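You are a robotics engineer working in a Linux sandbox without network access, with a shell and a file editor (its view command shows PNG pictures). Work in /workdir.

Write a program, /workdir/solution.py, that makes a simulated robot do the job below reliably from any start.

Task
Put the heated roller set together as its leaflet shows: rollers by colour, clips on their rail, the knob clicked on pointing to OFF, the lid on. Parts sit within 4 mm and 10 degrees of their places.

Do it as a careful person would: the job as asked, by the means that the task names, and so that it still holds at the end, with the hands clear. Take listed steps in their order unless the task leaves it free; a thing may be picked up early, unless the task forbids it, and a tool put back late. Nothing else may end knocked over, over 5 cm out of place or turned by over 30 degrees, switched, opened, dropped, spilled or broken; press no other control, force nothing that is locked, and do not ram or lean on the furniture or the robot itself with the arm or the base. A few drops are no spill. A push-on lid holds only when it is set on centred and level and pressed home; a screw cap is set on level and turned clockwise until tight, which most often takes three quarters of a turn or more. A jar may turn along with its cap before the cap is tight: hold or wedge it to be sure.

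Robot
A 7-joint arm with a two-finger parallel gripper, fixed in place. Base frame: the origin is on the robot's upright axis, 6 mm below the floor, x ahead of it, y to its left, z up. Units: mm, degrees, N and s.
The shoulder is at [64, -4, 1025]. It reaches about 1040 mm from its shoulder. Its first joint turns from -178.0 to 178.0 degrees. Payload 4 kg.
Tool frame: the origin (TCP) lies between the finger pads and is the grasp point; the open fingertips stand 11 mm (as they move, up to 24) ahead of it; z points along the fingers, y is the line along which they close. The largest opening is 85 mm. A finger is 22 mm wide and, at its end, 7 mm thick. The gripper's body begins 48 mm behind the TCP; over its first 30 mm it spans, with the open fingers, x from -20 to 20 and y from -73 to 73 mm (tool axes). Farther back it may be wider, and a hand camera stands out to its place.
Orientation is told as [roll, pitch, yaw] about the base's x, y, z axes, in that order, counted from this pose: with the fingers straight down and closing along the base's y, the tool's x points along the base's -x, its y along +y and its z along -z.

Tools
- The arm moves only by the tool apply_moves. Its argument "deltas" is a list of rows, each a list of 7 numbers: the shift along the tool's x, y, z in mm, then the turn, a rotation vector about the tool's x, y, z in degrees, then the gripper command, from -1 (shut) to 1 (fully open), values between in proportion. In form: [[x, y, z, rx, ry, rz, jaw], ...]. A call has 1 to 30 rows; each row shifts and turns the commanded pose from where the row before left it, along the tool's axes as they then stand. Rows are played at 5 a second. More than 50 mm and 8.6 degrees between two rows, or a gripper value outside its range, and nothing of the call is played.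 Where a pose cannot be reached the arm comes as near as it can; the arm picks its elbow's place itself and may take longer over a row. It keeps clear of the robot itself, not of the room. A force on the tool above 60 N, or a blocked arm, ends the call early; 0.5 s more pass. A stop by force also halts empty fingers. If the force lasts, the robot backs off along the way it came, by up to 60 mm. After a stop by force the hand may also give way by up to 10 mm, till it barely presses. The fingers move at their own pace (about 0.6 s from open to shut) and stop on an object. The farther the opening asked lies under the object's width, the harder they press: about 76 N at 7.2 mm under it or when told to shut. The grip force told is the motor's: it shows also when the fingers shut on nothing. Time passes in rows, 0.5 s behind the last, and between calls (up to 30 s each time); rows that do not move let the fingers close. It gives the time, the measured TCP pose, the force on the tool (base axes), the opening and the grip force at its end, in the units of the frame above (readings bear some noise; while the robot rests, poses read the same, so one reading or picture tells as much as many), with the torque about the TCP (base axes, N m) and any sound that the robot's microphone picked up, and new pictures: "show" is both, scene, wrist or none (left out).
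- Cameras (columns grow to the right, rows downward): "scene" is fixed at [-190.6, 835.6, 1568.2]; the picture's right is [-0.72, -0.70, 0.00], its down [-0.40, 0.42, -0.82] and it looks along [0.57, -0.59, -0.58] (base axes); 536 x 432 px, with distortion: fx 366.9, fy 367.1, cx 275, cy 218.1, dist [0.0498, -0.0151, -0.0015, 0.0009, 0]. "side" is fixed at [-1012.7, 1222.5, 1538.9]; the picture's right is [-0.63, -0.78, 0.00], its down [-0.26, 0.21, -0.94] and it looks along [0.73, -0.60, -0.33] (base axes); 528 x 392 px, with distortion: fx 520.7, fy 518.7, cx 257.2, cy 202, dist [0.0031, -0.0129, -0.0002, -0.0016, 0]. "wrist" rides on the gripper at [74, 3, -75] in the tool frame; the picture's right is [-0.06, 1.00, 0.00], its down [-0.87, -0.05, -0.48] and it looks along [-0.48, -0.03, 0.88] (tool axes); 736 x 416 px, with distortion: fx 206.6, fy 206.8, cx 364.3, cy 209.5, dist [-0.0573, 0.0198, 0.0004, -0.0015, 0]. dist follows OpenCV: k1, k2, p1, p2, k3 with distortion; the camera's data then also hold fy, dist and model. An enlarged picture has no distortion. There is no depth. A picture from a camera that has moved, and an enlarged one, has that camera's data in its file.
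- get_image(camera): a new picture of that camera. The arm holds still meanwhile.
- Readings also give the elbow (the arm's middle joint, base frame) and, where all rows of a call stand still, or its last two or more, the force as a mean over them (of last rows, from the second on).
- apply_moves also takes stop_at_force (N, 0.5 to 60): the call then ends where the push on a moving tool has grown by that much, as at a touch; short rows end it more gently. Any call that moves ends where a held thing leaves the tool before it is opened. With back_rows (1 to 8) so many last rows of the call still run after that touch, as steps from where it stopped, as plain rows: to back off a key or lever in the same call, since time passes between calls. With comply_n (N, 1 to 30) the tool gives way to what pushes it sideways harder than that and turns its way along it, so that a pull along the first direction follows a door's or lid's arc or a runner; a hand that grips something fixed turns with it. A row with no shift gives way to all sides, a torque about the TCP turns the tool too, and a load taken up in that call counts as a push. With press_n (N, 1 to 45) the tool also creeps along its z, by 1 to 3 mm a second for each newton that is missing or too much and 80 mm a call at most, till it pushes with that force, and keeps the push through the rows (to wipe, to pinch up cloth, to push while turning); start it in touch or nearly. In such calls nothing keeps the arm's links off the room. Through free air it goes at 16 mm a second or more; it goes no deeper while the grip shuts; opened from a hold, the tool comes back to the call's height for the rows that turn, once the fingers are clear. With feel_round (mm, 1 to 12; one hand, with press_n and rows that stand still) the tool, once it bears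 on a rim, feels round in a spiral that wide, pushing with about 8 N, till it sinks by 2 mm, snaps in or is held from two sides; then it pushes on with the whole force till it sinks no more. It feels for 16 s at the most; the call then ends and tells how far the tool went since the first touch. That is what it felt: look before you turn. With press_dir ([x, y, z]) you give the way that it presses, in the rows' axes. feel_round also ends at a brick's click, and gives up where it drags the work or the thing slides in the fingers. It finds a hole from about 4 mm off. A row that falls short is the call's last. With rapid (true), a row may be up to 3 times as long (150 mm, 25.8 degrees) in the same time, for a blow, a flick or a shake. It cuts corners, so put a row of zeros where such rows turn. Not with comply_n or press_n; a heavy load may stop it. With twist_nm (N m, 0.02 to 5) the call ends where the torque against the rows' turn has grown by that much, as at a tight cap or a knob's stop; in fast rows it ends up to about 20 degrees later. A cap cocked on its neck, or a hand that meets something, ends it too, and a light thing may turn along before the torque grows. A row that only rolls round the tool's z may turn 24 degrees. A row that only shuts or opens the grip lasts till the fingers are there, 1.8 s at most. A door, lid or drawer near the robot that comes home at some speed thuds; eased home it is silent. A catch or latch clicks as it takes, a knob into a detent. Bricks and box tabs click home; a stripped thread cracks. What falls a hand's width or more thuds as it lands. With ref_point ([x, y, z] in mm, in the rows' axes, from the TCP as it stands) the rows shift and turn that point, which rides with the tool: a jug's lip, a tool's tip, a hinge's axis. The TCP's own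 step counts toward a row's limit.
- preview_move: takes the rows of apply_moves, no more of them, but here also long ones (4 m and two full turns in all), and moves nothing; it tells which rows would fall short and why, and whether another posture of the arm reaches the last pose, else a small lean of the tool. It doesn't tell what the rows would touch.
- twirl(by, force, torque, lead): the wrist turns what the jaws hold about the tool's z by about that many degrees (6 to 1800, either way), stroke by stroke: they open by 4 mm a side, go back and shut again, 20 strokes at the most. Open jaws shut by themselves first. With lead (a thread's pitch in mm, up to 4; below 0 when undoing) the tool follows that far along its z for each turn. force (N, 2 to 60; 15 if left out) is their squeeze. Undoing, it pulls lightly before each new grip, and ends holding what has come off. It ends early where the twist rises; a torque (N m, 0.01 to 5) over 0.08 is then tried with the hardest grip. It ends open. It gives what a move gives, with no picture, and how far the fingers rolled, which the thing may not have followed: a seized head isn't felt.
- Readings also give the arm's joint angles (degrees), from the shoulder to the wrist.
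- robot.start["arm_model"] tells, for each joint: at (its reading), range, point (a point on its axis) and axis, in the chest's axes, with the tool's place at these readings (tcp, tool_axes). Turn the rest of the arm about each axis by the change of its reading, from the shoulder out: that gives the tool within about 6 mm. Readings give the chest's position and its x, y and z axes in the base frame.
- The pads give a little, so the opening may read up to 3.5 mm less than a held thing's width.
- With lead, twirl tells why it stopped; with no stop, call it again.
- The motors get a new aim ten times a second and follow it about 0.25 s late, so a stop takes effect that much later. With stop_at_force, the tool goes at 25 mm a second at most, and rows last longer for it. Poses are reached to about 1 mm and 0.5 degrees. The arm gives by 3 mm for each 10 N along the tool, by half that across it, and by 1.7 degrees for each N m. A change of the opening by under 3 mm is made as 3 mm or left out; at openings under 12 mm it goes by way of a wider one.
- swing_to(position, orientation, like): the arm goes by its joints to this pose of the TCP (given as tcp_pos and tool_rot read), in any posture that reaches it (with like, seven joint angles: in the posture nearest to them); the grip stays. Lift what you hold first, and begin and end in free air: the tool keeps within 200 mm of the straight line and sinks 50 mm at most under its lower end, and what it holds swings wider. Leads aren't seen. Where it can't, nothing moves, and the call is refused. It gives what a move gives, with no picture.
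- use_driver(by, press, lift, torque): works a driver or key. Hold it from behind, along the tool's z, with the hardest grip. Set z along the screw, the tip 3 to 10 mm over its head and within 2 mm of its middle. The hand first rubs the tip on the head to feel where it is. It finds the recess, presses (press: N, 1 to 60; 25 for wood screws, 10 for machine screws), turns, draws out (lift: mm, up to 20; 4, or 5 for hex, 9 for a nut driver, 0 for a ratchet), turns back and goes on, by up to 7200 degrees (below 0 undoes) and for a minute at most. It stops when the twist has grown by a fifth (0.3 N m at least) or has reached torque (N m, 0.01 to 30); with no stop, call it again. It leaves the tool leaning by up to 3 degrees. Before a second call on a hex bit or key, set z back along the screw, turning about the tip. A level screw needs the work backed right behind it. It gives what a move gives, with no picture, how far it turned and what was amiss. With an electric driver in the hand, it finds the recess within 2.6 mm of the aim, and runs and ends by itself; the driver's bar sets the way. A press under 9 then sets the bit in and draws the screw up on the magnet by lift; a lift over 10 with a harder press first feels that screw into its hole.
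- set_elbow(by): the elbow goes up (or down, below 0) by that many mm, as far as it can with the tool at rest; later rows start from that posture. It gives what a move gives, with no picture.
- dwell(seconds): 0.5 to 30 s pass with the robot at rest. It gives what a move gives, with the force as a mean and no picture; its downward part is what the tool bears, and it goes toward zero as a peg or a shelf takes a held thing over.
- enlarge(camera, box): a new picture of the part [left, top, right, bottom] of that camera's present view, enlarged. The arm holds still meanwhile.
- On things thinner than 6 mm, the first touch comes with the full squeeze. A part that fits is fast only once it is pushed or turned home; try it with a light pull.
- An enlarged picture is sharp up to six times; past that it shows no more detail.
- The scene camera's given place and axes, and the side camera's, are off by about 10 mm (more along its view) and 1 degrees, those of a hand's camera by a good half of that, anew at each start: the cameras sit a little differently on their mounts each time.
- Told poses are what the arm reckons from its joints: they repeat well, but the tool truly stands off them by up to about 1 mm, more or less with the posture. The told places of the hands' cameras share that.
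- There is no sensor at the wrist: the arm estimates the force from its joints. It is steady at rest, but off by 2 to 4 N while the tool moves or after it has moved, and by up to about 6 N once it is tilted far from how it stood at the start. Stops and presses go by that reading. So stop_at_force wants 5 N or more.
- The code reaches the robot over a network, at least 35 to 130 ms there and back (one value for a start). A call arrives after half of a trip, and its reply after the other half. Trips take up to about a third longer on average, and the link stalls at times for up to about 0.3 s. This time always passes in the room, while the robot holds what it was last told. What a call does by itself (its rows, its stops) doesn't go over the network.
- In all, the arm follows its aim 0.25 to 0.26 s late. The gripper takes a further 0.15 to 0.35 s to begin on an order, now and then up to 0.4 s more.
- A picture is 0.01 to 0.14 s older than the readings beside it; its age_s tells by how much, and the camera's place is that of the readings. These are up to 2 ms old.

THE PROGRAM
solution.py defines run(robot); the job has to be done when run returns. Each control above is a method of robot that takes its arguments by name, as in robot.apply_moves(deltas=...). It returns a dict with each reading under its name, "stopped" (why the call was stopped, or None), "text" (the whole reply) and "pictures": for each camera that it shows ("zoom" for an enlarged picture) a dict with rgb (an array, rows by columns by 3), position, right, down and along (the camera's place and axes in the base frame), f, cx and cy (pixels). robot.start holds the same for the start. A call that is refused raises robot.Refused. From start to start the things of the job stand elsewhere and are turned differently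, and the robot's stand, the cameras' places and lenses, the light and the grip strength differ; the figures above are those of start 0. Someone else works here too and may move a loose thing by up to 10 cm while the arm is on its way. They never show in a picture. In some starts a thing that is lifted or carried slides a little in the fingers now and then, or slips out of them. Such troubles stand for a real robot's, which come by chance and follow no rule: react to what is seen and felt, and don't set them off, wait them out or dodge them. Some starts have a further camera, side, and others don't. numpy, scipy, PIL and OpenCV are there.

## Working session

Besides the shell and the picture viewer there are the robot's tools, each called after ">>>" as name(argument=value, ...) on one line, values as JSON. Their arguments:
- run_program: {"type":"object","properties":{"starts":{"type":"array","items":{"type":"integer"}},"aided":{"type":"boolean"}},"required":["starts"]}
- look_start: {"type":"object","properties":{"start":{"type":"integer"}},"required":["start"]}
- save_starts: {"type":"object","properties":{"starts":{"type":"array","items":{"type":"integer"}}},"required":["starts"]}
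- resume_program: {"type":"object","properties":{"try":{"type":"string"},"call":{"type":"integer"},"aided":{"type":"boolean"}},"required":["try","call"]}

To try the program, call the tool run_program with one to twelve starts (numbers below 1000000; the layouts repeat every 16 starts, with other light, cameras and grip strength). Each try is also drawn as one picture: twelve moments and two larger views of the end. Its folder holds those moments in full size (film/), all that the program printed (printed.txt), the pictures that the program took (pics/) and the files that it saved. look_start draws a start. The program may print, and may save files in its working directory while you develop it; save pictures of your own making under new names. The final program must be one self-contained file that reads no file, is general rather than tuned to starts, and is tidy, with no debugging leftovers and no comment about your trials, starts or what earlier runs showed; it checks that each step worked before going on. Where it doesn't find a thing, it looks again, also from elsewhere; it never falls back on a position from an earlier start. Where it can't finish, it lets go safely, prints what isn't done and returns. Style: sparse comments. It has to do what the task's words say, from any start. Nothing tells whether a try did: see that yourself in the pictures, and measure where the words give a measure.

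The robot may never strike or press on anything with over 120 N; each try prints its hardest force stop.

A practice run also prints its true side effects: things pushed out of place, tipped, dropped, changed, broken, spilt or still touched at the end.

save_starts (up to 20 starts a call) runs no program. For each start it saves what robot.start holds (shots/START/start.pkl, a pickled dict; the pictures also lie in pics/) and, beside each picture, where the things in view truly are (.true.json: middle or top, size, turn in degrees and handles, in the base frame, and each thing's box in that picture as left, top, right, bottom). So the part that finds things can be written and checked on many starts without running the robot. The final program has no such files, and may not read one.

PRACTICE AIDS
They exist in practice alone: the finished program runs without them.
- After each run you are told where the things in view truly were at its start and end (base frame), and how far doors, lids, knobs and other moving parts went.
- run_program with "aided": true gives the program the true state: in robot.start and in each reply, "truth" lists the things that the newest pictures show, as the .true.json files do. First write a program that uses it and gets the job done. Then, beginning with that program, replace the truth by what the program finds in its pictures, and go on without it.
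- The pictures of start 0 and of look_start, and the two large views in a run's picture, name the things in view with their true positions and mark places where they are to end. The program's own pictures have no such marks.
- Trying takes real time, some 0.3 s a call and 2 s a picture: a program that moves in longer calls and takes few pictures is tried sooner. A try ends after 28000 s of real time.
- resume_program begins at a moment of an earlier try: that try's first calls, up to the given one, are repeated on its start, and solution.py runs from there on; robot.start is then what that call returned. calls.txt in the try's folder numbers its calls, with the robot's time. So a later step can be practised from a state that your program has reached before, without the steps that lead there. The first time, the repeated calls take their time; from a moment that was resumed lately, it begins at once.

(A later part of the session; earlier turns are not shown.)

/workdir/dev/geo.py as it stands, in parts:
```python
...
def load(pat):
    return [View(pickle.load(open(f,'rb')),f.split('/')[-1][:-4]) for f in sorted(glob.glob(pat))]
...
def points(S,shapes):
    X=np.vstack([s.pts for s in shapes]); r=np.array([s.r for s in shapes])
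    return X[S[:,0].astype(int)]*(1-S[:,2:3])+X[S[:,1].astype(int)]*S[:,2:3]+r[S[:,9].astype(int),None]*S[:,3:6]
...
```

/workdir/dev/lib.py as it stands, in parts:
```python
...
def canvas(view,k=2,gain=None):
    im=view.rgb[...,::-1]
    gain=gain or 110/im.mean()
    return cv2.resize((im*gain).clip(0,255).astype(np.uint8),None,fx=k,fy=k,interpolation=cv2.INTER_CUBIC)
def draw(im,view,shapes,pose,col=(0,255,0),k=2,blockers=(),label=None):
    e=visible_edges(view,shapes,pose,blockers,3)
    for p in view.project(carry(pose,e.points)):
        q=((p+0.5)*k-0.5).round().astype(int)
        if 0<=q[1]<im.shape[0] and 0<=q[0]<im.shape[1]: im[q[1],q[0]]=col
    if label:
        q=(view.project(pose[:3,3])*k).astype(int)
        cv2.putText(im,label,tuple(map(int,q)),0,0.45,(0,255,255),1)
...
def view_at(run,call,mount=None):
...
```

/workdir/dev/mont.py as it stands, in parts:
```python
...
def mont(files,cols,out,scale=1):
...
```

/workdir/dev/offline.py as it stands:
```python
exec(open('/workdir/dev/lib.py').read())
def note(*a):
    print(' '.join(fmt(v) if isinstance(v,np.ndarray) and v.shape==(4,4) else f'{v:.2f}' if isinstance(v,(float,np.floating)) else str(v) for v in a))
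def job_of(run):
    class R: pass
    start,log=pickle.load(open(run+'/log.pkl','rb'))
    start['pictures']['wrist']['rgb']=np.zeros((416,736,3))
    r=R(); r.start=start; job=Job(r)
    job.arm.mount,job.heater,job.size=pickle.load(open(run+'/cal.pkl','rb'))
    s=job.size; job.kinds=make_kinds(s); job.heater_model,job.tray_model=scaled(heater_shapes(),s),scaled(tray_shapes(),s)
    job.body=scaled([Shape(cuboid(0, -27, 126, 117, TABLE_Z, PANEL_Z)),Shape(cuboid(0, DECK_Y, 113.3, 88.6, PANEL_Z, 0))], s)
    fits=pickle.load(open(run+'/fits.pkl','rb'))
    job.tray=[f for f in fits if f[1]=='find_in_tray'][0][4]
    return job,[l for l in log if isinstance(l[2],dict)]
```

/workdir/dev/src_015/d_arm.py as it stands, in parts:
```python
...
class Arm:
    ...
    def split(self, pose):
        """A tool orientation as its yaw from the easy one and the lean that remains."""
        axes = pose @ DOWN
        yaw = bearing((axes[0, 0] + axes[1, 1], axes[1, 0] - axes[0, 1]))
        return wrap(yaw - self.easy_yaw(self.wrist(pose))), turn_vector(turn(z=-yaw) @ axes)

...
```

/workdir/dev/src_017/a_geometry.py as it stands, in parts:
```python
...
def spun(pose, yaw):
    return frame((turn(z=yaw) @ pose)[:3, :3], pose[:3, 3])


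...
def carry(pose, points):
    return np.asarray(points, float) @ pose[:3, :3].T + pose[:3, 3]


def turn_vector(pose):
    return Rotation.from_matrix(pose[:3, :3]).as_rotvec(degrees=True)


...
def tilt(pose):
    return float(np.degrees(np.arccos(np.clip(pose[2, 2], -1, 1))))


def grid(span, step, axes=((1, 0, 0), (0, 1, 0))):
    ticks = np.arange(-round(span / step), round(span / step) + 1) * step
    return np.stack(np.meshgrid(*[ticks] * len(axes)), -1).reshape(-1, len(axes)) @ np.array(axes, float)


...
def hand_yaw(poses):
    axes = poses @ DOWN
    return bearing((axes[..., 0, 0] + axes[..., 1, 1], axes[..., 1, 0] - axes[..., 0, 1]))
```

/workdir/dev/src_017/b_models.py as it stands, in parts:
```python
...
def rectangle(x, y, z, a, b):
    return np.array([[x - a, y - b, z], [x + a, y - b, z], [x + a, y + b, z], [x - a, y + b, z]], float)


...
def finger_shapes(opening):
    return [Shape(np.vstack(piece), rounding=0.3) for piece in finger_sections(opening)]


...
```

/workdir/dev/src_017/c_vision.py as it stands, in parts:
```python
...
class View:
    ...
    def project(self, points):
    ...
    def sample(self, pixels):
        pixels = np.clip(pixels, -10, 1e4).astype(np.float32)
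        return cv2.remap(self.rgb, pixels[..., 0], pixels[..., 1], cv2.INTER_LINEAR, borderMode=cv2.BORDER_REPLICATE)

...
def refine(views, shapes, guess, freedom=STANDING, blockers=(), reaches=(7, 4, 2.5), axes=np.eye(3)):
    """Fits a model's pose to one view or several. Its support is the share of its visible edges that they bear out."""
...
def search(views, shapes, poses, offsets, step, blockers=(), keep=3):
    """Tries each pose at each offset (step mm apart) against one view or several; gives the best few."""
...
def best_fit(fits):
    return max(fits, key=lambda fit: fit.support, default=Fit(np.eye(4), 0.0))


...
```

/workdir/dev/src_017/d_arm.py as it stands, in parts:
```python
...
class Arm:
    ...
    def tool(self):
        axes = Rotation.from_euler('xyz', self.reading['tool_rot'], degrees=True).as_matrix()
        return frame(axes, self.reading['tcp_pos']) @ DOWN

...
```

```bash
cd /workdir; python3 dev/digest.py 017 | cut -c1-140; cat runs/017_start20/printed.txt | cut -c1-200; ls runs/017_start20/film
```

```text
== 017_start20 checks 21 [415] real 870 cpu 60 | The set is put together.
   ref x -0.7..0.5 y 0.1+-0.3 sup>=0.48; still>=0.26 gain<=0.48 travel<=4.9; entry err max 1.5
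   [141] inserted False gap 41.20 <-0.1 -1.3 41.2 | -0.3 0.0 -0.3> [0.5, 1.9, 0.5]
   [143] in hand <-0.2 0.0 -0.2 | -0.1 -1.4 -1.1> 0.51 0.67 1.07 158 foot <0.9 1.1 0.1 | 1.1 -0.9 1.0>
   [146] inserted False gap 40.61 <-0.1 -1.2 40.6 | 0.0 -0.1 0.1> [-1.0, 0.4, -0.2]
   [148] in hand <0.0 -0.1 -0.6 | -0.1 -1.3 -1.2> 0.33 0.66 1.02 158 foot <0.9 1.0 0.6 | 1.1 -0.9 1.1>
   [151] inserted False gap 40.28 <-0.6 0.2 40.3 | 0.0 0.2 -0.4> [-2.9, -1.0, 1.7]
   [156] inserted False gap 40.36 <-0.1 -1.4 40.4 | -0.4 0.2 -0.4> [-0.7, 0.2, 1.9]
   [156] TROUBLE the pink roller would not go onto its seat <76.9 -3.2 104.2 | -164.3 -39.9 -35.9> 28.10
   [159] EVENT set down <-0.4 -0.6 0.1 | -0.1 0.2 0.1> [-2.7, 0.6, 3.9] [34.5, 61.4, -3.1, 58.2, 22.6, 40.4, -46.2]
   [191] inserted False gap 40.25 <0.2 2.1 40.3 | 0.4 -0.3 -0.4> [1.0, 2.4, -0.4]
   [193] in hand <-1.0 -0.1 0.1 | -0.0 -4.7 -0.1> 0.46 0.59 3.14 148 foot <-2.5 -4.1 -0.1 | -4.1 2.3 0.1>
   [196] inserted False gap 43.71 <1.6 6.2 43.8 | 1.0 -0.2 -0.2> [0.8, 1.6, 0.8]
   [197] RESYNC <4.6 -1.4 0.9 | 0.4 1.0 0.3>
   [201] inserted False gap 38.45 <0.7 1.2 38.5 | 0.2 -0.1 -0.4> [2.6, 1.9, 0.9]
   [203] in hand <1.3 -0.0 -2.5 | -0.1 -4.0 -0.6> 0.36 0.49 2.40 148 foot <-1.2 -2.5 3.0 | -3.6 1.8 0.6>
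   [206] inserted False gap 41.43 <-0.2 1.4 41.4 | 0.3 0.0 0.2> [0.7, 2.2, 0.6]
   [206] TROUBLE the teal roller would not go onto its seat <-85.5 -47.4 104.4 | -145.8 -83.2 -25.2> 22.10
   [209] EVENT set down <-0.9 -0.3 0.3 | 0.2 -0.0 -0.0> [-0.8, 1.1, 4.9] [11.3, 58.5, -33.3, 73.7, 14.1, 44.6, 55.5]
   [390] CHECK knob <0.4 0.9 0.1 | -0.1 -0.0 -0.9> 0.49
== 017_start21 checks 21 [353] real 722 cpu 51 | The set is put together.
   ref x -0.3..0.4 y 0.4+-0.4 sup>=0.45; still>=0.31 gain<=0.58 travel<=1.8; entry err max 1.3
   [173] in hand <-0.6 0.1 2.1 | -0.1 -0.7 0.1> 0.59 0.90 0.92 128 foot <0.8 0.9 -2.1 | 0.6 -0.5 -0.1>
   [346] in hand <-0.5 0.1 2.7 | 0.1 -0.3 0.0> 0.31 0.89 1.77 398 foot <-0.9 -0.0 -2.7 | 0.1 0.3 -0.0>
== 017_start23 checks 21 [370] real 737 cpu 59 | The set is put together.
   ref x -0.5..0.5 y 0.3+-0.4 sup>=0.29; still>=0.41 gain<=0.53 travel<=2.2; entry err max 1.1
   [20] TROUBLE the purple roller was no longer where it had been seen <290.0 27.6 52.8 | -57.1 -170.6 0.3> 40.60
   [67] inserted False gap 37.12 <-0.4 -0.7 37.1 | -0.4 0.0 -0.1> [-1.7, 0.2, -1.7]
   [72] inserted False gap 36.91 <0.1 -0.4 36.9 | -0.0 0.1 -0.1> [0.2, -0.1, 0.8]
   [77] inserted False gap 36.70 <-0.4 -0.0 36.7 | -0.3 0.1 -0.1> [-0.9, 0.0, -0.9]
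   [259] in hand <-1.1 0.2 3.1 | -0.0 0.9 0.1> 0.43 0.94 1.39 157 foot <-0.2 0.6 -3.1 | -0.9 0.0 -0.1>
   [291] in hand <-1.2 -0.2 5.1 | -0.0 0.9 0.1> 0.41 0.94 2.21 143 foot <0.2 0.7 -5.1 | -0.9 0.0 -0.1>
== 017_start24 checks 21 [379] real 800 cpu 57 | The set is put together.
   ref x -0.3..0.5 y 0.0+-0.2 sup>=0.51; still>=0.46 gain<=0.27 travel<=2.6; entry err max 0.9
   [77] inserted False gap 28.35 <0.3 -0.0 28.3 | 0.0 0.4 0.6> [0.7, -0.7, 0.3]
   [82] inserted False gap 39.36 <0.8 -1.3 39.4 | -0.2 -0.0 0.2> [0.2, -0.2, 0.8]
   [84] in hand <0.5 -0.1 -0.4 | 0.1 -2.2 0.2> 0.63 0.76 1.01 187 foot <-0.5 1.2 0.5 | 1.9 1.0 -0.2>
   [87] inserted False gap 39.58 <0.5 -1.6 39.6 | -0.5 -0.0 0.2> [2.3, 1.1, 0.4]
   [89] in hand <-0.2 0.1 -0.1 | 0.1 -4.4 0.2> 0.46 0.66 2.56 187 foot <-1.9 3.3 0.1 | 3.8 2.1 -0.2>
   [92] inserted False gap 39.51 <-0.4 -0.9 39.5 | -0.2 0.2 0.3> [0.2, -0.6, 1.2]
   [92] TROUBLE the purple roller would not go onto its seat <83.3 48.0 104.6 | -86.3 -151.5 -5.5> 34.00
   [95] EVENT set down <-0.6 -0.3 0.4 | 0.0 0.4 -0.1> [0.1, -2.0, 5.5] [54.3, 39.8, 8.3, 105.1, 1.0, 32.9, -64.0]
   [338] CHECK clip <-0.1 0.8 -0.1 | -0.0 0.0 0.2> 0.49
== 017_start25 checks 25 [440] real 919 cpu 85 | The set is put together.
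   ref x -0.4..0.2 y 0.5+-0.3 sup>=0.40; still>=0.44 gain<=0.32 travel<=2.0; entry err max 1.1
   [207] inserted False gap 39.58 <-0.4 -0.0 39.6 | -0.1 0.2 -0.0> [1.2, 0.0, 0.2]
   [212] inserted False gap 39.63 <0.4 -0.2 39.6 | -0.0 0.1 0.3> [0.0, 0.3, 1.6]
   [217] inserted False gap 39.60 <0.6 -1.0 39.6 | -0.1 0.0 0.2> [1.8, 0.2, 0.8]
   [219] in hand <1.1 -0.1 -1.7 | 0.1 -3.6 0.3> 0.46 0.74 1.98 143 foot <-1.0 2.1 2.0 | 3.2 1.7 -0.3>
   [222] inserted False gap 41.62 <0.0 -1.0 41.6 | -0.0 -0.1 -0.0> [1.2, -0.2, 2.2]
   [222] TROUBLE the teal roller would not go onto its seat <85.5 -48.0 107.8 | -83.1 -144.8 -10.8> 22.40
   [225] EVENT set down <1.0 -0.8 1.8 | 0.1 -0.2 0.1> [0.3, -1.4, 5.8] [61.5, 53.4, 24.6, 71.9, -17.0, 45.5, -20.4]
   [375] EVENT stray knob [69.0, -124.0, 1.0] 0 0.58
   [387] inserted False gap 8.90 <-0.0 -0.0 8.9 | -0.1 0.1 -0.3> [0.7, 0.9, 0.6]
   [389] in hand <3.2 0.1 -2.5 | 0.0 1.6 -0.1> 0.60 0.90 1.30 100 foot <-1.1 -3.4 2.5 | -1.5 0.4 0.1>
   [413]   ! apply_moves [17.1, 746.7, 867.0] [-0.2, 2.6, 0.2] 8.10 ['stopped in row 4: the held thing left the tool; the commanded pose is 
   [413] TROUBLE stopped in row 4: the held thing left the tool; the commanded pose is now the measured one <-268.2 -29.4 81.0 | 6.3 -146.8 
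   [415] CHECK lid <5.2 -0.7 0.0 | 0.0 0.0 -0.5> 0.09
   [417] CHECK lid <3.0 3.3 -0.1 | -0.2 0.0 3.8> 0.30
   [419] CHECK lid <2.8 0.1 -0.0 | -0.0 -0.0 2.5> 0.23
   [425] EVENT stray lid [-279.0, -30.0, 38.0] 0 0.98
== 017_start26 checks 21 [345] real 685 cpu 52 | The set is put together.
   ref x -0.5..0.2 y 0.4+-0.4 sup>=0.40; still>=0.74 gain<=0.17 travel<=1.1; entry err max 0.8
   [218] in hand <-1.3 1.0 1.4 | -0.0 0.7 0.0> 0.75 0.92 1.05 118 foot <-1.0 0.9 -1.4 | -0.7 0.0 -0.0>
== 017_start28 checks 21 [386] real 765 cpu 56 | The set is put together.
   ref x -0.3..0.6 y 0.3+-0.3 sup>=0.54; still>=0.35 gain<=0.42 travel<=1.4; entry err max 1.2
   [29] inserted False gap 37.99 <-0.2 -0.8 38.0 | -0.1 0.2 -0.0> [0.0, 1.1, 0.1]
   [31] in hand <-1.2 0.2 2.6 | -0.0 -1.8 -0.3> 0.35 0.77 1.39 167 foot <-0.3 2.0 -2.8 | 1.8 0.1 0.3>
   [66] inserted False gap 36.38 <0.3 -0.1 36.4 | -0.2 0.1 -0.2> [1.5, 0.0, -0.1]
   [71] inserted False gap 35.96 <0.1 0.2 35.9 | -0.1 0.0 -0.4> [1.0, -1.0, 0.3]
   [76] inserted False gap 36.12 <-0.1 -0.9 36.1 | -0.2 -0.1 -0.0> [1.2, -0.8, 0.8]
   [81] inserted False gap 35.52 <-0.3 1.0 35.5 | 0.2 -0.2 -0.4> [1.1, 0.7, 0.8]
   [81] TROUBLE the purple roller would not go onto its seat <18.9 43.2 94.7 | -165.5 -43.7 -32.6> 31.30
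   [84] EVENT set down <0.7 0.2 0.1 | -0.0 -0.1 0.2> [-0.2, -1.8, 2.9] [39.5, 66.7, -29.9, 70.8, 19.3, 32.2, 36.4]
== 017_start29 checks 21 [380] real 774 cpu 57 | The set is put together.
   ref x -0.4..0.2 y 0.1+-0.2 sup>=0.55; still>=0.40 gain<=0.47 travel<=1.0; entry err max 1.1
   [45] inserted False gap 37.59 <0.1 -0.1 37.6 | 0.0 0.1 0.1> [0.3, 0.9, 2.8]
   [50] inserted False gap 37.45 <-0.6 -0.1 37.4 | -0.1 0.1 -0.3> [-0.8, 0.2, 1.3]
   [55] inserted False gap 37.16 <0.0 -1.3 37.2 | -0.3 -0.1 -0.2> [-1.4, 0.6, 2.4]
   [60] inserted False gap 37.66 <0.1 0.9 37.7 | 0.3 -0.2 -0.2> [0.6, 2.2, 1.0]
   [60] TROUBLE the purple roller would not go onto its seat <-26.1 47.3 100.0 | -173.7 -46.1 -0.4> 32.80
   [63] EVENT set down <0.2 0.0 0.0 | -0.0 0.0 -0.1> [0.1, 0.5, 6.2] [46.6, 57.5, -29.3, 82.5, 33.4, 48.7, 24.5]
   [268] in hand <-0.5 0.3 2.3 | -0.0 0.1 0.1> 0.40 0.87 1.01 125 foot <-0.3 0.4 -2.3 | -0.1 0.0 -0.1>
== 017_start34 checks 21 [345] real 686 cpu 49 | The set is put together.
   ref x -0.4..0.3 y 0.3+-0.3 sup>=0.55; still>=0.75 gain<=0.09 travel<=0.8; entry err max 1.1
== 017_start35 checks 21 [344] real 682 cpu 51 | The set is put together.
   ref x -0.4..0.3 y -0.6+-0.3 sup>=0.39; still>=0.63 gain<=0.11 travel<=0.8; entry err max 0.9
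   [304] CHECK clip <-0.9 -0.1 -0.0 | -0.0 0.0 -0.3> 0.49
The set is put together.
00_0s.png
01_33s.png
02_77s.png
03_103s.png
04_128s.png
05_160s.png
06_226s.png
07_284s.png
08_356s.png
09_443s.png
10_609s.png
11_710s.png
```

```bash
cd /workdir && cat > /tmp/t.py <<'E'
import re
for run,c in (('20',141),('20',191),('23',67),('24',77),('25',207),('28',29),('28',66),('29',45)):
    L=open(f'/workdir/runs/017_start{run}/notes.txt').read().split('\n')
    i=[k for k,l in enumerate(L) if l.startswith(f'[{c}]')][0]
    j=max(k for k in range(i) if 'plan True' in L[k])
    print('==',run)
    for l in L[j:i]:
        if re.search('plan|hover|grounded|gripped|reference|heater',l): print('  ',l[:105])
E
python3 /tmp/t.py; diff <(sed -n '/def pinpoint/,/def follow_held/p' src/e_job.py) <(sed -n '/def pick/,/def follow_held/p' dev/src_012/e_job.py) | grep '^>' | cut -c1-170
```

```text
== 20
   [130] plan True <5.0 2.9 65.1 | 41.0 -153.2 8.0> 1.32 5.00 4.99 5.67 <82.6 0.0 0.0 | 0.0 0.0 180.0>
   [132] hover <-0.1 0.2 0.1 | -0.0 -0.0 -0.7> 0.99
   [132] grounded <-0.1 0.2 0.0 | -0.0 -0.0 -0.7> 0.99
   [134] gripped <-0.2 -0.1 0.1 | -0.3 0.1 0.1> -0.21 22.60 [33.0, 63.1, -6.4, 53.1, 23.1, 46.7, -43.0]
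   [135] reference <0.1 -0.1 0.0 | -0.0 -0.0 -0.0> 0.96
   [138] heater <-0.1 -0.4 0.2 | 0.0 -0.0 0.1> 0.91
== 20
   [180] plan True <-1.5 -2.6 66.4 | -150.6 -87.0 -14.5> 0.66 5.00 5.00 6.34 <-82.6 -43.3 0.0 | 0.0 0.0 0.0>
   [182] hover <0.1 -0.3 0.0 | 0.0 -0.0 1.0> 0.80
   [182] grounded <0.1 -0.3 0.0 | 0.0 -0.0 1.0> 0.81
   [184] gripped <0.0 0.7 0.3 | 0.1 -0.0 -0.1> 0.19 26.40 [19.3, 58.2, -27.0, 66.9, 16.1, 53.6, 52.6]
   [185] reference <-0.3 0.3 -0.0 | 0.0 0.0 0.0> 0.54
   [188] heater <-0.6 -0.3 0.0 | -0.0 0.0 0.1> 0.88
== 23
   [56] plan True <0.0 0.0 62.1 | 173.9 46.6 0.0> 0.00 5.00 5.00 7.00 <25.8 47.9 0.0 | 0.0 0.0 0.0>
   [58] hover <-0.3 -0.5 -0.5 | 0.0 -0.0 -0.1> 0.96
   [58] grounded <-0.1 -0.4 -0.0 | 0.0 0.0 -0.1> 0.86
   [60] gripped <0.3 -0.7 -0.6 | -0.0 0.0 -0.2> -0.56 17.70 [19.4, 47.8, -10.1, 98.3, 13.1, 35.1, -6.4]
   [61] reference <0.0 0.9 -0.0 | 0.0 0.0 0.0> 0.68
   [64] heater <0.2 -0.2 0.1 | 0.0 -0.0 -0.0> 0.87
== 24
   [66] plan True <0.0 0.0 65.0 | 155.9 -90.0 0.0> 0.00 5.00 4.51 6.41 <81.7 50.6 0.0 | 0.0 0.0 180.0>
   [68] hover <0.3 0.5 0.1 | -0.0 0.0 0.5> 0.80
   [68] grounded <0.3 0.5 0.0 | -0.0 0.0 0.5> 0.81
   [70] gripped <-0.4 0.4 -0.7 | -0.1 0.1 -0.0> -0.73 36.00 [47.9, 40.7, 4.7, 101.9, -4.8, 37.6, -55.3]
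   [71] reference <-0.1 -0.2 -0.0 | -0.0 0.0 0.0> 0.79
   [74] heater <-0.3 0.2 0.1 | 0.0 -0.0 0.0> 0.91
== 25
   [196] plan True <-1.5 2.6 67.1 | 150.6 -87.0 14.5> 0.66 5.00 5.00 6.34 <83.7 -43.8 0.0 | 0.0 0.0 180.0>
   [198] hover <-0.1 0.7 -0.0 | -0.0 -0.0 -0.1> 0.81
   [198] grounded <-0.1 0.7 0.0 | -0.0 -0.0 -0.1> 0.80
   [200] gripped <0.5 0.6 -1.0 | -0.1 -0.1 0.1> -0.22 42.10 [60.4, 55.2, 25.8, 67.1, -19.7, 52.3, -19.0]
   [201] reference <-0.2 0.3 -0.0 | 0.0 -0.0 0.0> 0.65
   [204] heater <-0.1 0.9 0.0 | 0.0 -0.0 -0.1> 0.91
== 28
   [18] plan True <0.0 2.9 59.7 | 121.5 -121.5 11.7> 0.66 5.00 5.00 6.34 <-74.2 45.9 0.0 | 0.0 0.0 180.0>
   [20] hover <-0.6 -0.5 0.3 | -0.0 -0.0 -0.3> 0.96
   [20] grounded <-0.6 -0.4 0.0 | -0.0 -0.0 -0.3> 0.97
   [22] gripped <0.4 0.3 0.7 | -0.1 -0.1 0.1> -0.10 30.20 [39.4, 61.4, -20.2, 75.3, 21.8, 36.7, 10.1]
   [23] reference <0.6 0.5 0.0 | 0.0 -0.0 0.0> 0.54
   [26] heater <0.1 -0.0 0.3 | -0.0 -0.0 0.0> 0.96
== 28
   [55] plan True <-4.9 -2.8 58.9 | -165.5 -44.3 -32.2> 1.32 5.00 5.00 5.68 <24.7 45.9 0.0 | 0.0 0.0 0.0>
   [57] hover <0.0 0.1 -0.3 | 0.0 -0.0 0.4> 0.95
   [57] grounded <0.1 0.1 -0.0 | 0.0 0.0 0.4> 0.94
   [59] gripped <0.1 0.2 -0.3 | 0.1 0.0 -0.0> -0.10 30.00 [38.4, 67.5, -32.4, 70.4, 23.0, 33.3, 34.3]
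   [60] reference <0.2 0.7 0.0 | -0.0 -0.0 -0.0> 0.88
   [63] heater <0.3 -0.5 -0.2 | 0.0 0.0 0.1> 0.92
== 29
   [34] plan True <0.0 0.0 62.2 | 173.9 46.6 0.0> 0.00 5.00 5.00 7.00 <-25.8 47.9 0.0 | 0.0 0.0 0.0>
   [36] hover <-0.3 -0.3 -0.7 | 0.0 -0.0 0.0> 0.95
   [36] grounded <-0.0 -0.1 -0.0 | 0.0 0.0 0.1> 0.84
   [38] gripped <-0.2 -0.5 -0.2 | -0.1 -0.1 0.2> -0.39 18.50 [45.6, 58.1, -31.6, 82.6, 36.0, 49.5, 22.5]
   [39] reference <0.2 0.2 0.0 | -0.0 -0.0 -0.0> 0.77
   [42] heater <0.2 -0.1 -0.1 | 0.0 -0.0 -0.0> 0.93
>     def pick(self, kind, plan):
>         """Takes the part up."""
>         arm, pose = self.arm, plan.pose
>         over, others = shift(z=kind.depths[0] + 14), self.obstacles(plan.pose)
>         arm.opening = kind.width + APPROACH
>         arm.travel(over @ pose @ plan.grasp, max(self.safe_height, pose[2, 3] + kind.height + 45))
>         note('hover', inv(pose) @ fit.pose, fit.support, 'z', fit.pose[2, 3] - self.ground(kind, fit.pose))
>         fit = refine(view, kind.shapes, raised(fit.pose, self.ground(kind, fit.pose)), GROUNDED, others)
>         goal = fit.pose @ plan.grasp
>         if norm((goal - arm.aim)[:2, 3]) > 1.5:
>         if not arm.move(goal, pace=5, touch=7):
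>         arm.grip(kind.width - kind.squeeze)
>         note('gripped', inv(goal) @ arm.tool, arm.width - kind.width, arm.reading['grip_force'], arm.reading['joint angles'])
>         if not arm.holding or abs(arm.width - kind.width) > 4:
>             arm.grip(kind.width + APPROACH)
>         self.taken_at, held, tool = arm.aim, inv(plan.grasp), arm.tool
>         held[::2, 3] = (inv(tool) @ fit.pose)[::2, 3]
>     def follow_held(self, view, kind):
```

```bash
cd /workdir && grep -n "range(0, 360" dev/src_012/b_models.py dev/src_012/e_job.py | cut -c1-200; cat > dev/spin.py <<'E'
exec(open('/workdir/dev/offline.py').read())
import glob,re
out=[]
for run in sorted(sum([glob.glob(f'/workdir/runs/{a}*') for a in sys.argv[1:]],[])):
    job,log=job_of(run); fits=pickle.load(open(run+'/fits.pkl','rb')); L=open(run+'/notes.txt').read().split('\n')
    for call,who,n,ext,guess,pose,sup in fits:
        if who!='pick': continue
        kind=min(job.kinds,key=lambda k:abs(k.shapes[0].extent-ext)+abs(len(k.shapes)-n))
        if not kind.round or tilt(pose)>5: continue
        job.arm.reading=log[call-1][2]; tool=job.arm.tool
        v=view_at(run,call); v.blockers=[(finger_shapes(job.arm.width),tool)]
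        f=best_fit([refine(v,kind.shapes,spun(pose,d),(0.7,0.7,0.1,0.02,0.02,20),(),(6,4,2.5)) for d in (-7,0,7)])
        d=turn_vector(inv(pose)@f.pose)[2]; yaw=hand_yaw(inv(pose)@tool)
        i=[k for k,l in enumerate(L) if l.startswith(f'[{call}] reference')][0]
        ins=[l for l in L[i:i+12] if 'inserted' in l]
        out.append((kind.name[:4],round(yaw/7.5)*7.5%180,d,bool(ins) and 'False' in ins[0]))
for name in ('purp','pink','teal','knob'):
    print(name)
    for y in sorted({o[1] for o in out if o[0]==name}):
        print('  ',y,' '.join(f'{o[2]:.1f}'+'J'*o[3] for o in out if o[:2]==(name,y)))
E
python3 dev/spin.py 016 017
```

```text
dev/src_012/b_models.py:135:    anywhere = range(0, 360, 15)
dev/src_012/e_job.py:105:            fit = locate(view, self.tray_model, shift(*self.spot(x, y, TABLE_Z)), 170, 10, range(0, 360, 6))
dev/src_012/e_job.py:167:        spins = range(0, 360, kind.period)Traceback (most recent call last):
  File "/workdir/dev/spin.py", line 10, in <module>
    job.arm.reading=log[call-1][2]; tool=job.arm.tool
                                         ^^^^^^^^^^^^
  File "all", line 760, in tool
KeyError: 'tool_rot'
```

```bash
cd /workdir && sed -i 's/log\[call-1\]/log[call-2]/' dev/spin.py && python3 dev/spin.py 016 017; grep -n "def view_at" -A8 dev/lib.py; sed -n 160,185p dev/src_012/e_job.py | cut -c1-170
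```

```text
purp
   0.0 0.2J 3.6 3.9 -0.3 0.0
   15.0 -1.2 2.3 -0.2 -0.1 -0.2 0.1 -0.4
   30.0 -3.9 -0.2 0.1 -0.2J 0.5 0.3J 0.7 0.4J -0.2 -0.3
   45.0 -0.0 -0.7
   60.0 0.1 -0.3 0.3
   75.0 -0.2 0.6
   90.0 0.2 -1.4J -0.3
   105.0 0.8
   120.0 0.0 -0.2 -0.0J 0.1 -0.3 -0.0
   135.0 -0.2 0.3 -0.0 0.9
   150.0 0.2
   165.0 0.1 0.3 -0.0
pink
   30.0 0.3J 0.2 0.2
   45.0 4.2 4.7 0.1 4.7 4.0 0.9 -0.4 5.5 0.3 8.4 6.6 -0.3 -2.1 -0.9 -0.0 -0.4 0.2 -0.6 0.2 0.3 0.1 0.1 -0.5 -0.5
   60.0 0.6 -3.3
   75.0 0.4 -0.4 0.4
   105.0 -0.2 0.2 0.2 -0.2 -0.5 0.9 -0.5
   120.0 0.2 0.4 0.3 0.4
   135.0 0.1
   150.0 -0.1
teal
   45.0 0.2 4.9 0.3 -4.6 7.9 -1.3 0.2 6.0 -8.9 0.3 -7.0 -0.6 2.0 -0.2 0.5 0.6 10.8 -0.4 -6.0 6.1 -0.9 0.0 -0.1 4.4 0.1 0.3 0.0 -0.0 0.0 0.2 1.6 -0.3 -0.5 -0.3
   60.0 0.1J 0.0
   75.0 -0.3 -0.6 0.3 -2.2
   90.0 0.3 0.1
   105.0 0.1
   120.0 0.3 -0.5 0.2J
   135.0 0.4
knob
   60.0 1.9
   75.0 0.6 -2.1J -0.0
   90.0 -0.4
   105.0 0.0 -2.6 -0.5
   135.0 0.5
   150.0 0.1
   165.0 0.3 -0.5
43:def view_at(run,call,mount=None):
44-    if mount is None: mount=pickle.load(open(f'{run}/cal.pkl','rb'))[0]
45-    start,log=pickle.load(open(f'{run}/log.pkl','rb'))
46-    last=start;k=0
47-    for n,kw,r in [l for l in log if isinstance(l[2],dict)][:call]:
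48-        last={**last,**r}; k+=n=='enlarge'
49-    fs=sorted(glob.glob(f'{run}/pics/*_zoom.png'),key=lambda f:int(os.path.basename(f).split('_')[0]))
50-    v=View(pic(fs[k-1]),mount,[(finger_shapes(last['grip_width']),tool_of(last))]); v.tool=tool_of(last); v.file=fs[k-1]; v.reading=last
51-    return v
    def plan(self, kind, poses):
        """The best choice of part, grasp and seat, or None."""
        choices = [(yaw, lean, depth) for yaw in kind.grip_yaws for lean in range(0, 56, 11) for depth in kind.depths]
        grasps = [hand_pose((0, 0, kind.height - depth / 2), yaw, lean) @ shift(z=depth / 2 - fingertip(kind.width))
                  for yaw, lean, depth in choices]
        costs = np.array([0.06 * lean + 0.25 * (kind.depths[0] - depth) for _, lean, depth in choices])
        seat = min(set(range(len(kind.seats))) - self.done[kind.name])
        spins = range(0, 360, kind.period)
        placing = [self.merits(kind, self.heater @ kind.seats[seat] @ turn(z=spin), grasps, RELEASE) for spin in spins]
        plans = []
        for pose in poses:
            picking = self.merits(kind, pose, grasps, APPROACH)
            for spin, merits in zip(spins, placing):
                worst = np.minimum(picking, merits)
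                total = np.where(worst > -0.5, worst + 0.2 * (picking + merits) - costs, -np.inf)
                if total.max() > -np.inf:
                    plans.append(Plan(total.max(), pose, grasps[total.argmax()], seat, spin))
                    note('  option', choices[total.argmax()], spin, picking[total.argmax()], merits[total.argmax()], total.max())
        return max(plans, key=lambda plan: plan.merit, default=None)

    def choose(self, kind):
        seen = False
        for poses in (self.find_lid if kind.name == 'lid' else self.find_in_tray)(kind):
            plan = self.plan(kind, poses) if poses else None
            if plan:
                return plan
```

```bash
cd /workdir && grep -hE "^\[(4[0-9]|5[0-9])\] (in hand|entered)" runs/017_start29/notes.txt | cut -c1-130; grep -hE "^\[(6[2-9]|7[0-9]|8[0-6])\] (in hand|entered|insert|CHECK)" runs/017_start23/notes.txt | cut -c1-130; cat > /tmp/t.py <<'E'
exec(open('/workdir/dev/offline.py').read())
ims=[]
for r,calls,ki in (('29',(39,42,57),0),('23',(61,64,79),0),('25',(201,204,214),2)):
    run=f'/workdir/runs/017_start{r}'
    job,log=job_of(run); fits=pickle.load(open(run+'/fits.pkl','rb'))
    pose=[f for f in fits if f[0]==calls[0] and f[1]=='pick'][0][5]
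    held=inv(view_at(run,calls[0]).tool)@pose
    for c in calls:
        v=view_at(run,c); im=canvas(v,1.6); draw(im,v,job.kinds[ki].shapes,v.tool@held,k=1.6)
        p=(v.project(carry(v.tool@held,(0,0,40)))*1.6).astype(int)
        im=cv2.copyMakeBorder(im,300,300,300,300,0)
        ims.append(im[p[1]+300-170:p[1]+300+170,p[0]+300-170:p[0]+300+170])
mont(ims,3,'/tmp/m.png')
E
python3 /tmp/t.py
```

```text
[42] in hand <0.1 -0.0 -0.1 | 0.0 -0.1 -0.1> 0.84 0.85 0.07 190 foot <0.0 0.1 0.1 | -0.0 0.1 0.1>
[44] entered True <0.6 0.4 38.4 | 0.0 0.1 0.1> [0.1, 1.5, 2.4]
[47] in hand <-0.1 -0.1 -0.5 | 0.0 -0.1 -0.1> 0.78 0.84 0.44 190 foot <-0.2 -0.0 0.5 | -0.0 0.1 0.1>
[49] entered True <-0.3 0.0 38.0 | 0.0 0.1 0.1> [-0.9, 1.1, 1.7]
[52] in hand <0.4 0.1 -0.5 | 0.0 -0.1 -0.1> 0.79 0.85 0.14 190 foot <0.3 0.1 0.5 | -0.0 0.1 0.1>
[54] entered True <-0.1 -1.1 38.4 | -0.1 0.0 -0.3> [-1.8, 0.6, 3.4]
[57] in hand <0.3 0.1 -0.2 | 0.0 -0.2 -0.1> 0.83 0.84 0.16 190 foot <0.2 -0.1 0.2 | -0.1 0.2 0.1>
[59] entered True <0.1 0.8 38.3 | 0.3 -0.2 -0.1> [0.4, 1.3, 2.2]
[64] in hand <0.0 -0.0 -0.1 | 0.0 -0.1 -0.1> 0.85 0.85 0.06 183 foot <-0.1 -0.0 0.1 | -0.0 0.1 0.1>
[66] entered True <-0.2 -0.1 38.7 | -0.2 0.1 0.1> [-1.3, -0.1, -1.5]
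[67] inserted False gap 37.12 <-0.4 -0.7 37.1 | -0.4 0.0 -0.1> [-1.7, 0.2, -1.7]
[69] in hand <-0.1 -0.5 -0.1 | 0.0 -0.2 -0.1> 0.83 0.85 0.47 183 foot <-0.4 0.3 0.1 | -0.1 0.2 0.1>
[71] entered True <-0.2 -0.2 38.0 | 0.0 0.1 -0.1> [-2.4, -0.8, 0.5]
[72] inserted False gap 36.91 <0.1 -0.4 36.9 | -0.0 0.1 -0.1> [0.2, -0.1, 0.8]
[74] in hand <0.1 0.1 0.1 | -0.1 -0.5 -0.1> 0.83 0.84 0.19 183 foot <-0.2 -0.2 -0.1 | -0.3 0.4 0.1>
[76] entered True <-0.4 -1.0 38.4 | -0.3 0.1 0.0> [-2.1, 0.8, 2.1]
[77] inserted False gap 36.70 <-0.4 -0.0 36.7 | -0.3 0.1 -0.1> [-0.9, 0.0, -0.9]
[79] in hand <-0.1 0.2 0.1 | -0.1 -1.2 -0.2> 0.61 0.79 0.69 183 foot <-0.8 -0.7 -0.1 | -0.7 1.0 0.2>
[81] entered True <0.2 0.5 38.8 | 0.0 0.1 -0.3> [1.3, 0.1, 1.0]
[82] inserted True gap -0.37 <-0.2 0.9 -0.4 | 0.2 0.1 -0.3> [-0.5, 0.6, 3.2]
[85] CHECK purple roller <-0.2 -0.0 -0.1 | 0.0 -0.0 3.1> 0.67
```

View /tmp/m.png

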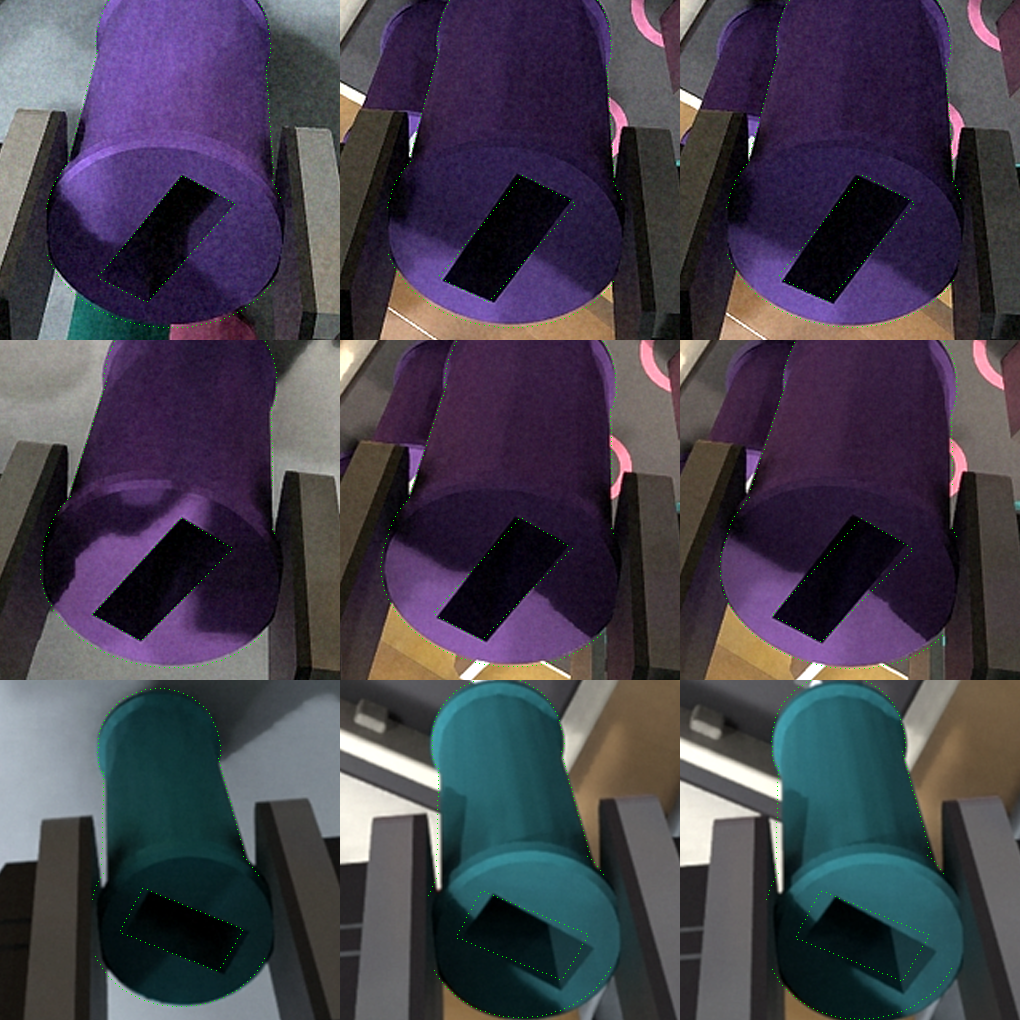

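```bash
cd /workdir && cat > /tmp/t.py <<'E'
exec(open('/workdir/dev/offline.py').read())
ims=[]
for r,calls,ki in (('29',(36,39,42),0),('23',(58,61,64),0),('25',(198,201,204),2),('20',(182,185,188),2),('20',(132,135,138),1)):
    run=f'/workdir/runs/017_start{r}'
    job,log=job_of(run); fits=pickle.load(open(run+'/fits.pkl','rb'))
    pose=[f for f in fits if f[0]==calls[1] and f[1]=='pick'][0][5]
    held=inv(view_at(run,calls[1]).tool)@pose; k=job.kinds[ki]
    for c in calls:
        v=view_at(run,c); p=v.tool@held if c!=calls[0] else [f for f in fits if f[0]==c][-1][5]
        res=[turn_vector(inv(p)@refine(v,k.shapes[-1:],spun(p,d),(2,2,0.02,0.02,0.02,20),(),(10,6,4,2.5)).pose)[2].round(1) for d in (-5,0,5)]
        res2=[turn_vector(inv(p)@refine(v,k.shapes,spun(p,d),(2,2,0.02,0.02,0.02,20),(),(10,6,4,2.5)).pose)[2].round(1) for d in (-5,0,5)]
        print(r,c,[float(x) for x in res],[float(x) for x in res2])
        g=carry(p,grid(16,0.125)+(0,0,k.height)).reshape(257,257,3)
        im=v.sample(v.project(g)); im=np.ascontiguousarray(((im/im.max())**0.5*255).astype(np.uint8)[...,::-1])
        a,b=(k.shapes[-1].points.max(0)[:2]*8).round().astype(int); cv2.rectangle(im,(128-a,128-b),(128+a,128+b),(0,255,0),1)
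        ims.append(cv2.resize(im,(200,200),interpolation=cv2.INTER_AREA))
ims=[ims[j*3+i] for i in range(3) for j in range(5)]
mont(ims,5,'/tmp/m.png')
E
python3 /tmp/t.py
```

```text
29 36 [0.0, 0.0, 0.0] [-0.0, -0.0, 0.0]
29 39 [0.4, 0.4, 0.4] [0.4, 0.4, 0.5]
29 42 [4.2, 4.2, 4.2] [4.2, 4.2, 4.3]
23 58 [0.0, 0.0, 0.0] [-0.0, -0.0, 0.0]
23 61 [-0.2, -0.2, -0.2] [-0.2, -0.2, -0.2]
23 64 [3.7, 3.7, 3.7] [3.7, 3.7, 3.7]
25 198 [-0.0, -0.0, 0.0] [-0.0, -0.0, 0.0]
25 201 [0.0, 0.1, 0.1] [0.2, 0.2, 0.3]
25 204 [-6.5, -6.5, -6.5] [-6.5, -6.4, -6.4]
20 182 [-0.0, -0.0, 0.0] [-0.0, -0.0, 0.0]
20 185 [0.1, 0.1, 0.2] [0.2, 0.2, 0.2]
20 188 [0.2, 0.2, 0.2] [0.2, 0.2, 0.2]
20 132 [0.0, 0.0, 0.0] [-0.0, -0.0, 0.0]
20 135 [0.3, 0.3, 0.3] [0.3, 0.3, 0.3]
20 138 [8.8, 8.8, 8.8] [8.8, 8.8, 8.8]
```

View /tmp/m.png

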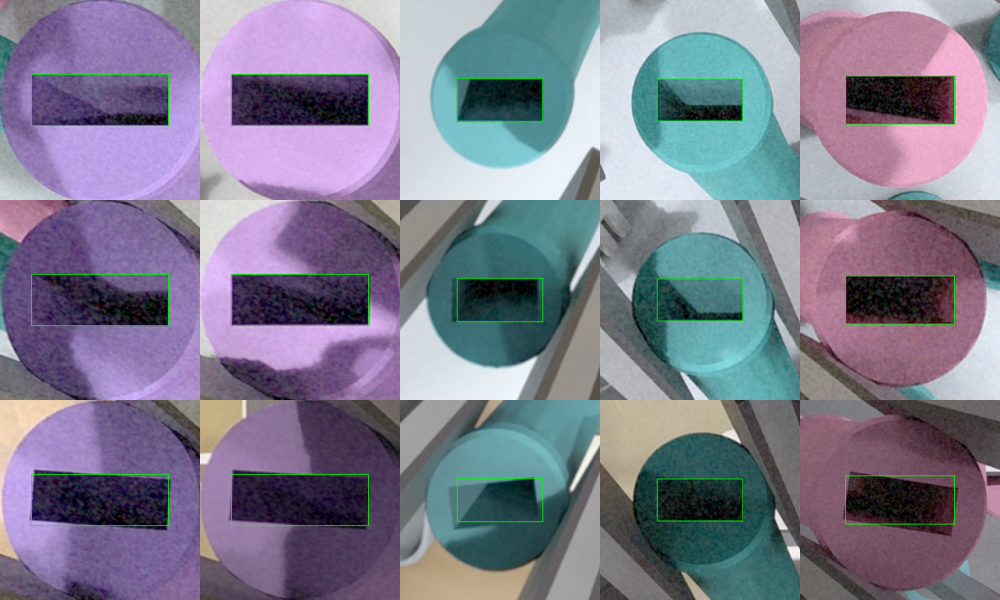

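```bash
cd /workdir && cat > dev/spin.py <<'E'
exec(open('/workdir/dev/offline.py').read())
import glob,re
out=[]
for run in sorted(sum([glob.glob(f'/workdir/runs/{a}*') for a in sys.argv[1:]],[])):
    job,log=job_of(run); fits=pickle.load(open(run+'/fits.pkl','rb')); L=open(run+'/notes.txt').read().split('\n')
    for call,who,n,ext,guess,pose,sup in fits:
        idx=[k for k,l in enumerate(L) if l.startswith(f'[{call}] reference')]
        if who!='pick' or not idx: continue
        kind=min(job.kinds,key=lambda k:abs(k.shapes[0].extent-ext)+0.2*abs(len(k.shapes)-n))
        if not kind.round or tilt(pose)>5: continue
        i=idx[0]; ih=[l for l in L[i:i+4] if 'in hand' in l]
        if not ih: continue
        v=view_at(run,call); held=inv(v.tool)@pose; r=[]
        for v in (v,view_at(run,int(ih[0][1:].split(']')[0]))):
            p=v.tool@held
            f=refine(v,kind.shapes[-1:],p,(2,2,0.02,0.02,0.02,20),(),(10,6,4,2.5))
            r+=[turn_vector(inv(p)@f.pose)[2],f.support]
        ins=[l for l in L[i:i+12] if 'inserted' in l]
        out.append((kind.name[:4],round(hand_yaw(inv(held))/15)*15%180,*r,bool(ins) and 'False' in ins[0],run[-11:],call))
pickle.dump(out,open('/tmp/spin.pkl','wb'))
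for name in ('purp','pink','teal','knob'):
    print(name)
    for y in sorted({o[1] for o in out if o[0]==name}):
        O=[o for o in out if o[:2]==(name,y)]
        print('  ',y,len(O),' '.join(f'{o[2]:.1f}({o[3]:.1f})>{o[4]:.1f}({o[5]:.1f})'+'J'*o[6] for o in O if max(abs(o[2]),abs(o[4]))>1.5 or o[6]))
E
python3 dev/spin.py 012 013 016 017
```

```text
purp
   0 8 0.2(1.0)>6.5(1.0)J
   15 20 0.2(1.0)>-2.5(0.4) -1.2(1.0)>-1.9(0.7)
   30 16 -0.3(1.0)>2.2(1.0) -0.2(1.0)>3.7(1.0)J 0.3(1.0)>3.7(1.0)J 0.4(1.0)>4.2(1.0)J
   45 4 
   60 4 
   75 4 -0.3(1.0)>-2.0(0.8) 0.5(1.0)>6.2(0.3)
   90 5 0.4(0.7)>0.6(0.8)J
   105 3 
   120 14 -0.0(1.0)>-3.4(0.9)J
   135 6 0.0(1.0)>3.0(1.0)
   150 2 
   165 4 
pink
   30 5 0.3(1.0)>8.8(1.0)J
   45 51 -1.6(1.0)>-1.6(1.0) 0.1(1.0)>-1.7(1.0) 1.5(1.0)>0.9(0.9) -2.1(1.0)>-1.9(1.0)
   60 4 1.0(1.0)>3.5(1.0)
   75 6 
   105 10 
   120 5 0.4(1.0)>-3.0(0.9)
   135 2 
   150 2 
teal
   45 63 
   60 2 0.1(0.9)>0.2(1.0)J
   75 5 
   90 3 
   105 5 
   120 4 0.1(1.0)>-6.5(0.9)J
   135 4 
knob
   60 1 -2.9(0.5)>0.0(0.8)
   75 10 -4.0(0.8)>-4.1(0.9) -1.8(0.8)>-2.0(1.0) -3.4(0.8)>-3.5(0.9)J -1.6(0.7)>-2.4(0.9) -0.1(0.9)>-1.0(0.9)J -3.1(0.8)>-2.8(0.9) -0.6(0.7)>-0.5(0.9)J -2.4(0.9)>-2.8(1.0)
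   90 3 
   105 7 -2.7(0.9)>-3.0(0.9) -2.3(0.7)>-2.7(0.9) -1.5(0.8)>-2.4(0.9) -0.7(0.8)>-1.2(0.9)J -3.5(0.9)>-3.8(0.9) -2.0(0.8)>-2.7(0.9)
   135 1 
   150 1 
   165 4 
```

```bash
cd /workdir && grep -hE "^\[(18[0-9]|19[0-9]|20[0-9])\] (in hand|entered|insert|CHECK|heater|SLID|RESY)" runs/017_start20/notes.txt | cut -c1-130; grep -hE "^\[(35[4-9]|3[6-9][0-9]|40[0-4])\]" runs/017_start25/notes.txt | grep -vE "spot|tray|found" | cut -c1-150
```

```text
[188] in hand <0.1 0.1 0.0 | -0.0 -0.0 -0.0> 0.94 0.94 0.15 148 foot <0.1 -0.0 0.0 | -0.0 0.0 0.0>
[188] heater <-0.6 -0.3 0.0 | -0.0 0.0 0.1> 0.88
[190] entered True <0.2 0.4 40.6 | -0.0 -0.2 -0.2> [0.1, 1.1, 0.8]
[191] inserted False gap 40.25 <0.2 2.1 40.3 | 0.4 -0.3 -0.4> [1.0, 2.4, -0.4]
[193] in hand <-1.0 -0.1 0.1 | -0.0 -4.7 -0.1> 0.46 0.59 3.14 148 foot <-2.5 -4.1 -0.1 | -4.1 2.3 0.1>
[193] SLID
[193] heater <-0.2 0.0 0.0 | 0.0 0.0 -0.0> 0.84
[195] entered True <0.3 1.1 45.8 | -0.1 -0.0 -0.1> [-1.7, -2.3, 6.3]
[196] inserted False gap 43.71 <1.6 6.2 43.8 | 1.0 -0.2 -0.2> [0.8, 1.6, 0.8]
[197] RESYNC <4.6 -1.4 0.9 | 0.4 1.0 0.3>
[198] in hand <1.7 -0.2 -2.9 | -0.1 -8.7 -0.6> 0.26 0.45 4.87 148 foot <-3.1 -5.5 4.1 | -7.6 4.2 0.5>
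[198] heater <0.0 0.1 0.0 | -0.0 0.0 0.0> 0.87
[200] entered True <-0.1 0.2 41.8 | -0.3 0.1 -0.2> [1.1, 3.1, 1.1]
[201] inserted False gap 38.45 <0.7 1.2 38.5 | 0.2 -0.1 -0.4> [2.6, 1.9, 0.9]
[203] in hand <1.3 -0.0 -2.5 | -0.1 -4.0 -0.6> 0.36 0.49 2.40 148 foot <-1.2 -2.5 3.0 | -3.6 1.8 0.6>
[203] SLID
[203] heater <-0.1 0.1 -0.0 | 0.0 0.0 -0.0> 0.87
[205] entered True <-0.4 0.9 41.4 | 0.2 -0.0 0.3> [1.1, 1.7, 0.7]
[206] inserted False gap 41.43 <-0.2 1.4 41.4 | 0.3 0.0 0.2> [0.7, 2.2, 0.6]
[354] inserted True gap 0.80 <-0.2 -0.3 0.8 | 0.0 0.0 -0.1> [1.3, -1.2, 7.4]
[357] CHECK knob <0.0 0.4 0.1 | 0.0 0.0 -0.6> 0.64
[360] pressed 0.32 [0.2, -2.1, 17.5] 
[361] pressed 0.22 [-0.9, -5.6, 29.4] 
[362] pressed 0.12 [-1.5, -7.7, 36.7] 
[363] pressed 0.02 [-1.8, -8.8, 40.4] 
[369] lid <-276.1 -31.4 -46.7 | -0.0 -0.0 -175.0> 0.99
[375] plan True <0.0 0.0 29.5 | 109.6 -142.8 -0.0> 0.00 5.00 5.00 7.00 <69.4 -124.6 -8.0 | 0.0 0.0 180.0>
[377] hover <-0.7 -0.7 1.5 | 0.0 -0.0 5.4> 0.69
[377] hover again <-0.7 -0.7 1.5 | 0.0 -0.0 5.4> 0.70
[377] grounded <-0.1 1.9 -1.4 | -0.0 -0.0 3.4> 0.51
[380] gripped <0.2 -0.6 -0.2 | -0.0 0.2 -0.0> -0.21 43.50 [80.8, 39.4, 13.7, 99.6, -12.7, 42.4, -25.7]
[381] reference <-0.2 0.4 -0.0 | -0.0 -0.0 0.0> 0.72
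[384] in hand <2.4 0.3 -2.8 | 0.0 1.5 -0.1> 0.70 0.93 0.75 100 foot <-1.0 -2.5 2.8 | -1.4 0.4 0.1>
[384] heater <-0.2 0.4 0.0 | 0.0 -0.0 0.2> 0.74
[386] entered True <-0.0 -0.0 8.9 | -0.1 0.1 -0.3> [0.0, -0.8, 7.1]
[387]   ! apply_moves [209.1, 454.3, 816.7] [0.7, 0.9, 0.6] 26.70 ["stopped in row 2: the force on the tool changed by as much as was asked; the comma
[387] inserted False gap 8.90 <-0.0 -0.0 8.9 | -0.1 0.1 -0.3> [0.7, 0.9, 0.6]
[389] in hand <3.2 0.1 -2.5 | 0.0 1.6 -0.1> 0.60 0.90 1.30 100 foot <-1.1 -3.4 2.5 | -1.5 0.4 0.1>
[389] SLID
[389] heater <0.1 0.0 -0.0 | 0.0 -0.0 0.0> 0.78
[391] entered True <-0.1 -0.2 5.1 | -0.3 0.1 -0.1> [1.3, 1.3, 0.5]
[392] inserted True gap 2.00 <0.1 -1.1 2.0 | -0.4 -0.0 -0.1> [1.7, 0.3, 7.5]
[396] CHECK knob <0.4 1.4 0.0 | -0.0 -0.0 1.0> 0.51
[399] pressed 0.35 [-0.8, -2.1, 14.9] 
[400] pressed 0.25 [-1.7, -4.9, 24.8] 
[401] pressed 0.15 [-2.6, -7.6, 34.1] 
[402]   ! apply_moves [209.3, 452.5, 816.9] [-2.9, -10.8, 38.4] 0.00 ['heard: snap']
[402] pressed -0.95 [-2.9, -10.8, 38.4] snap
```

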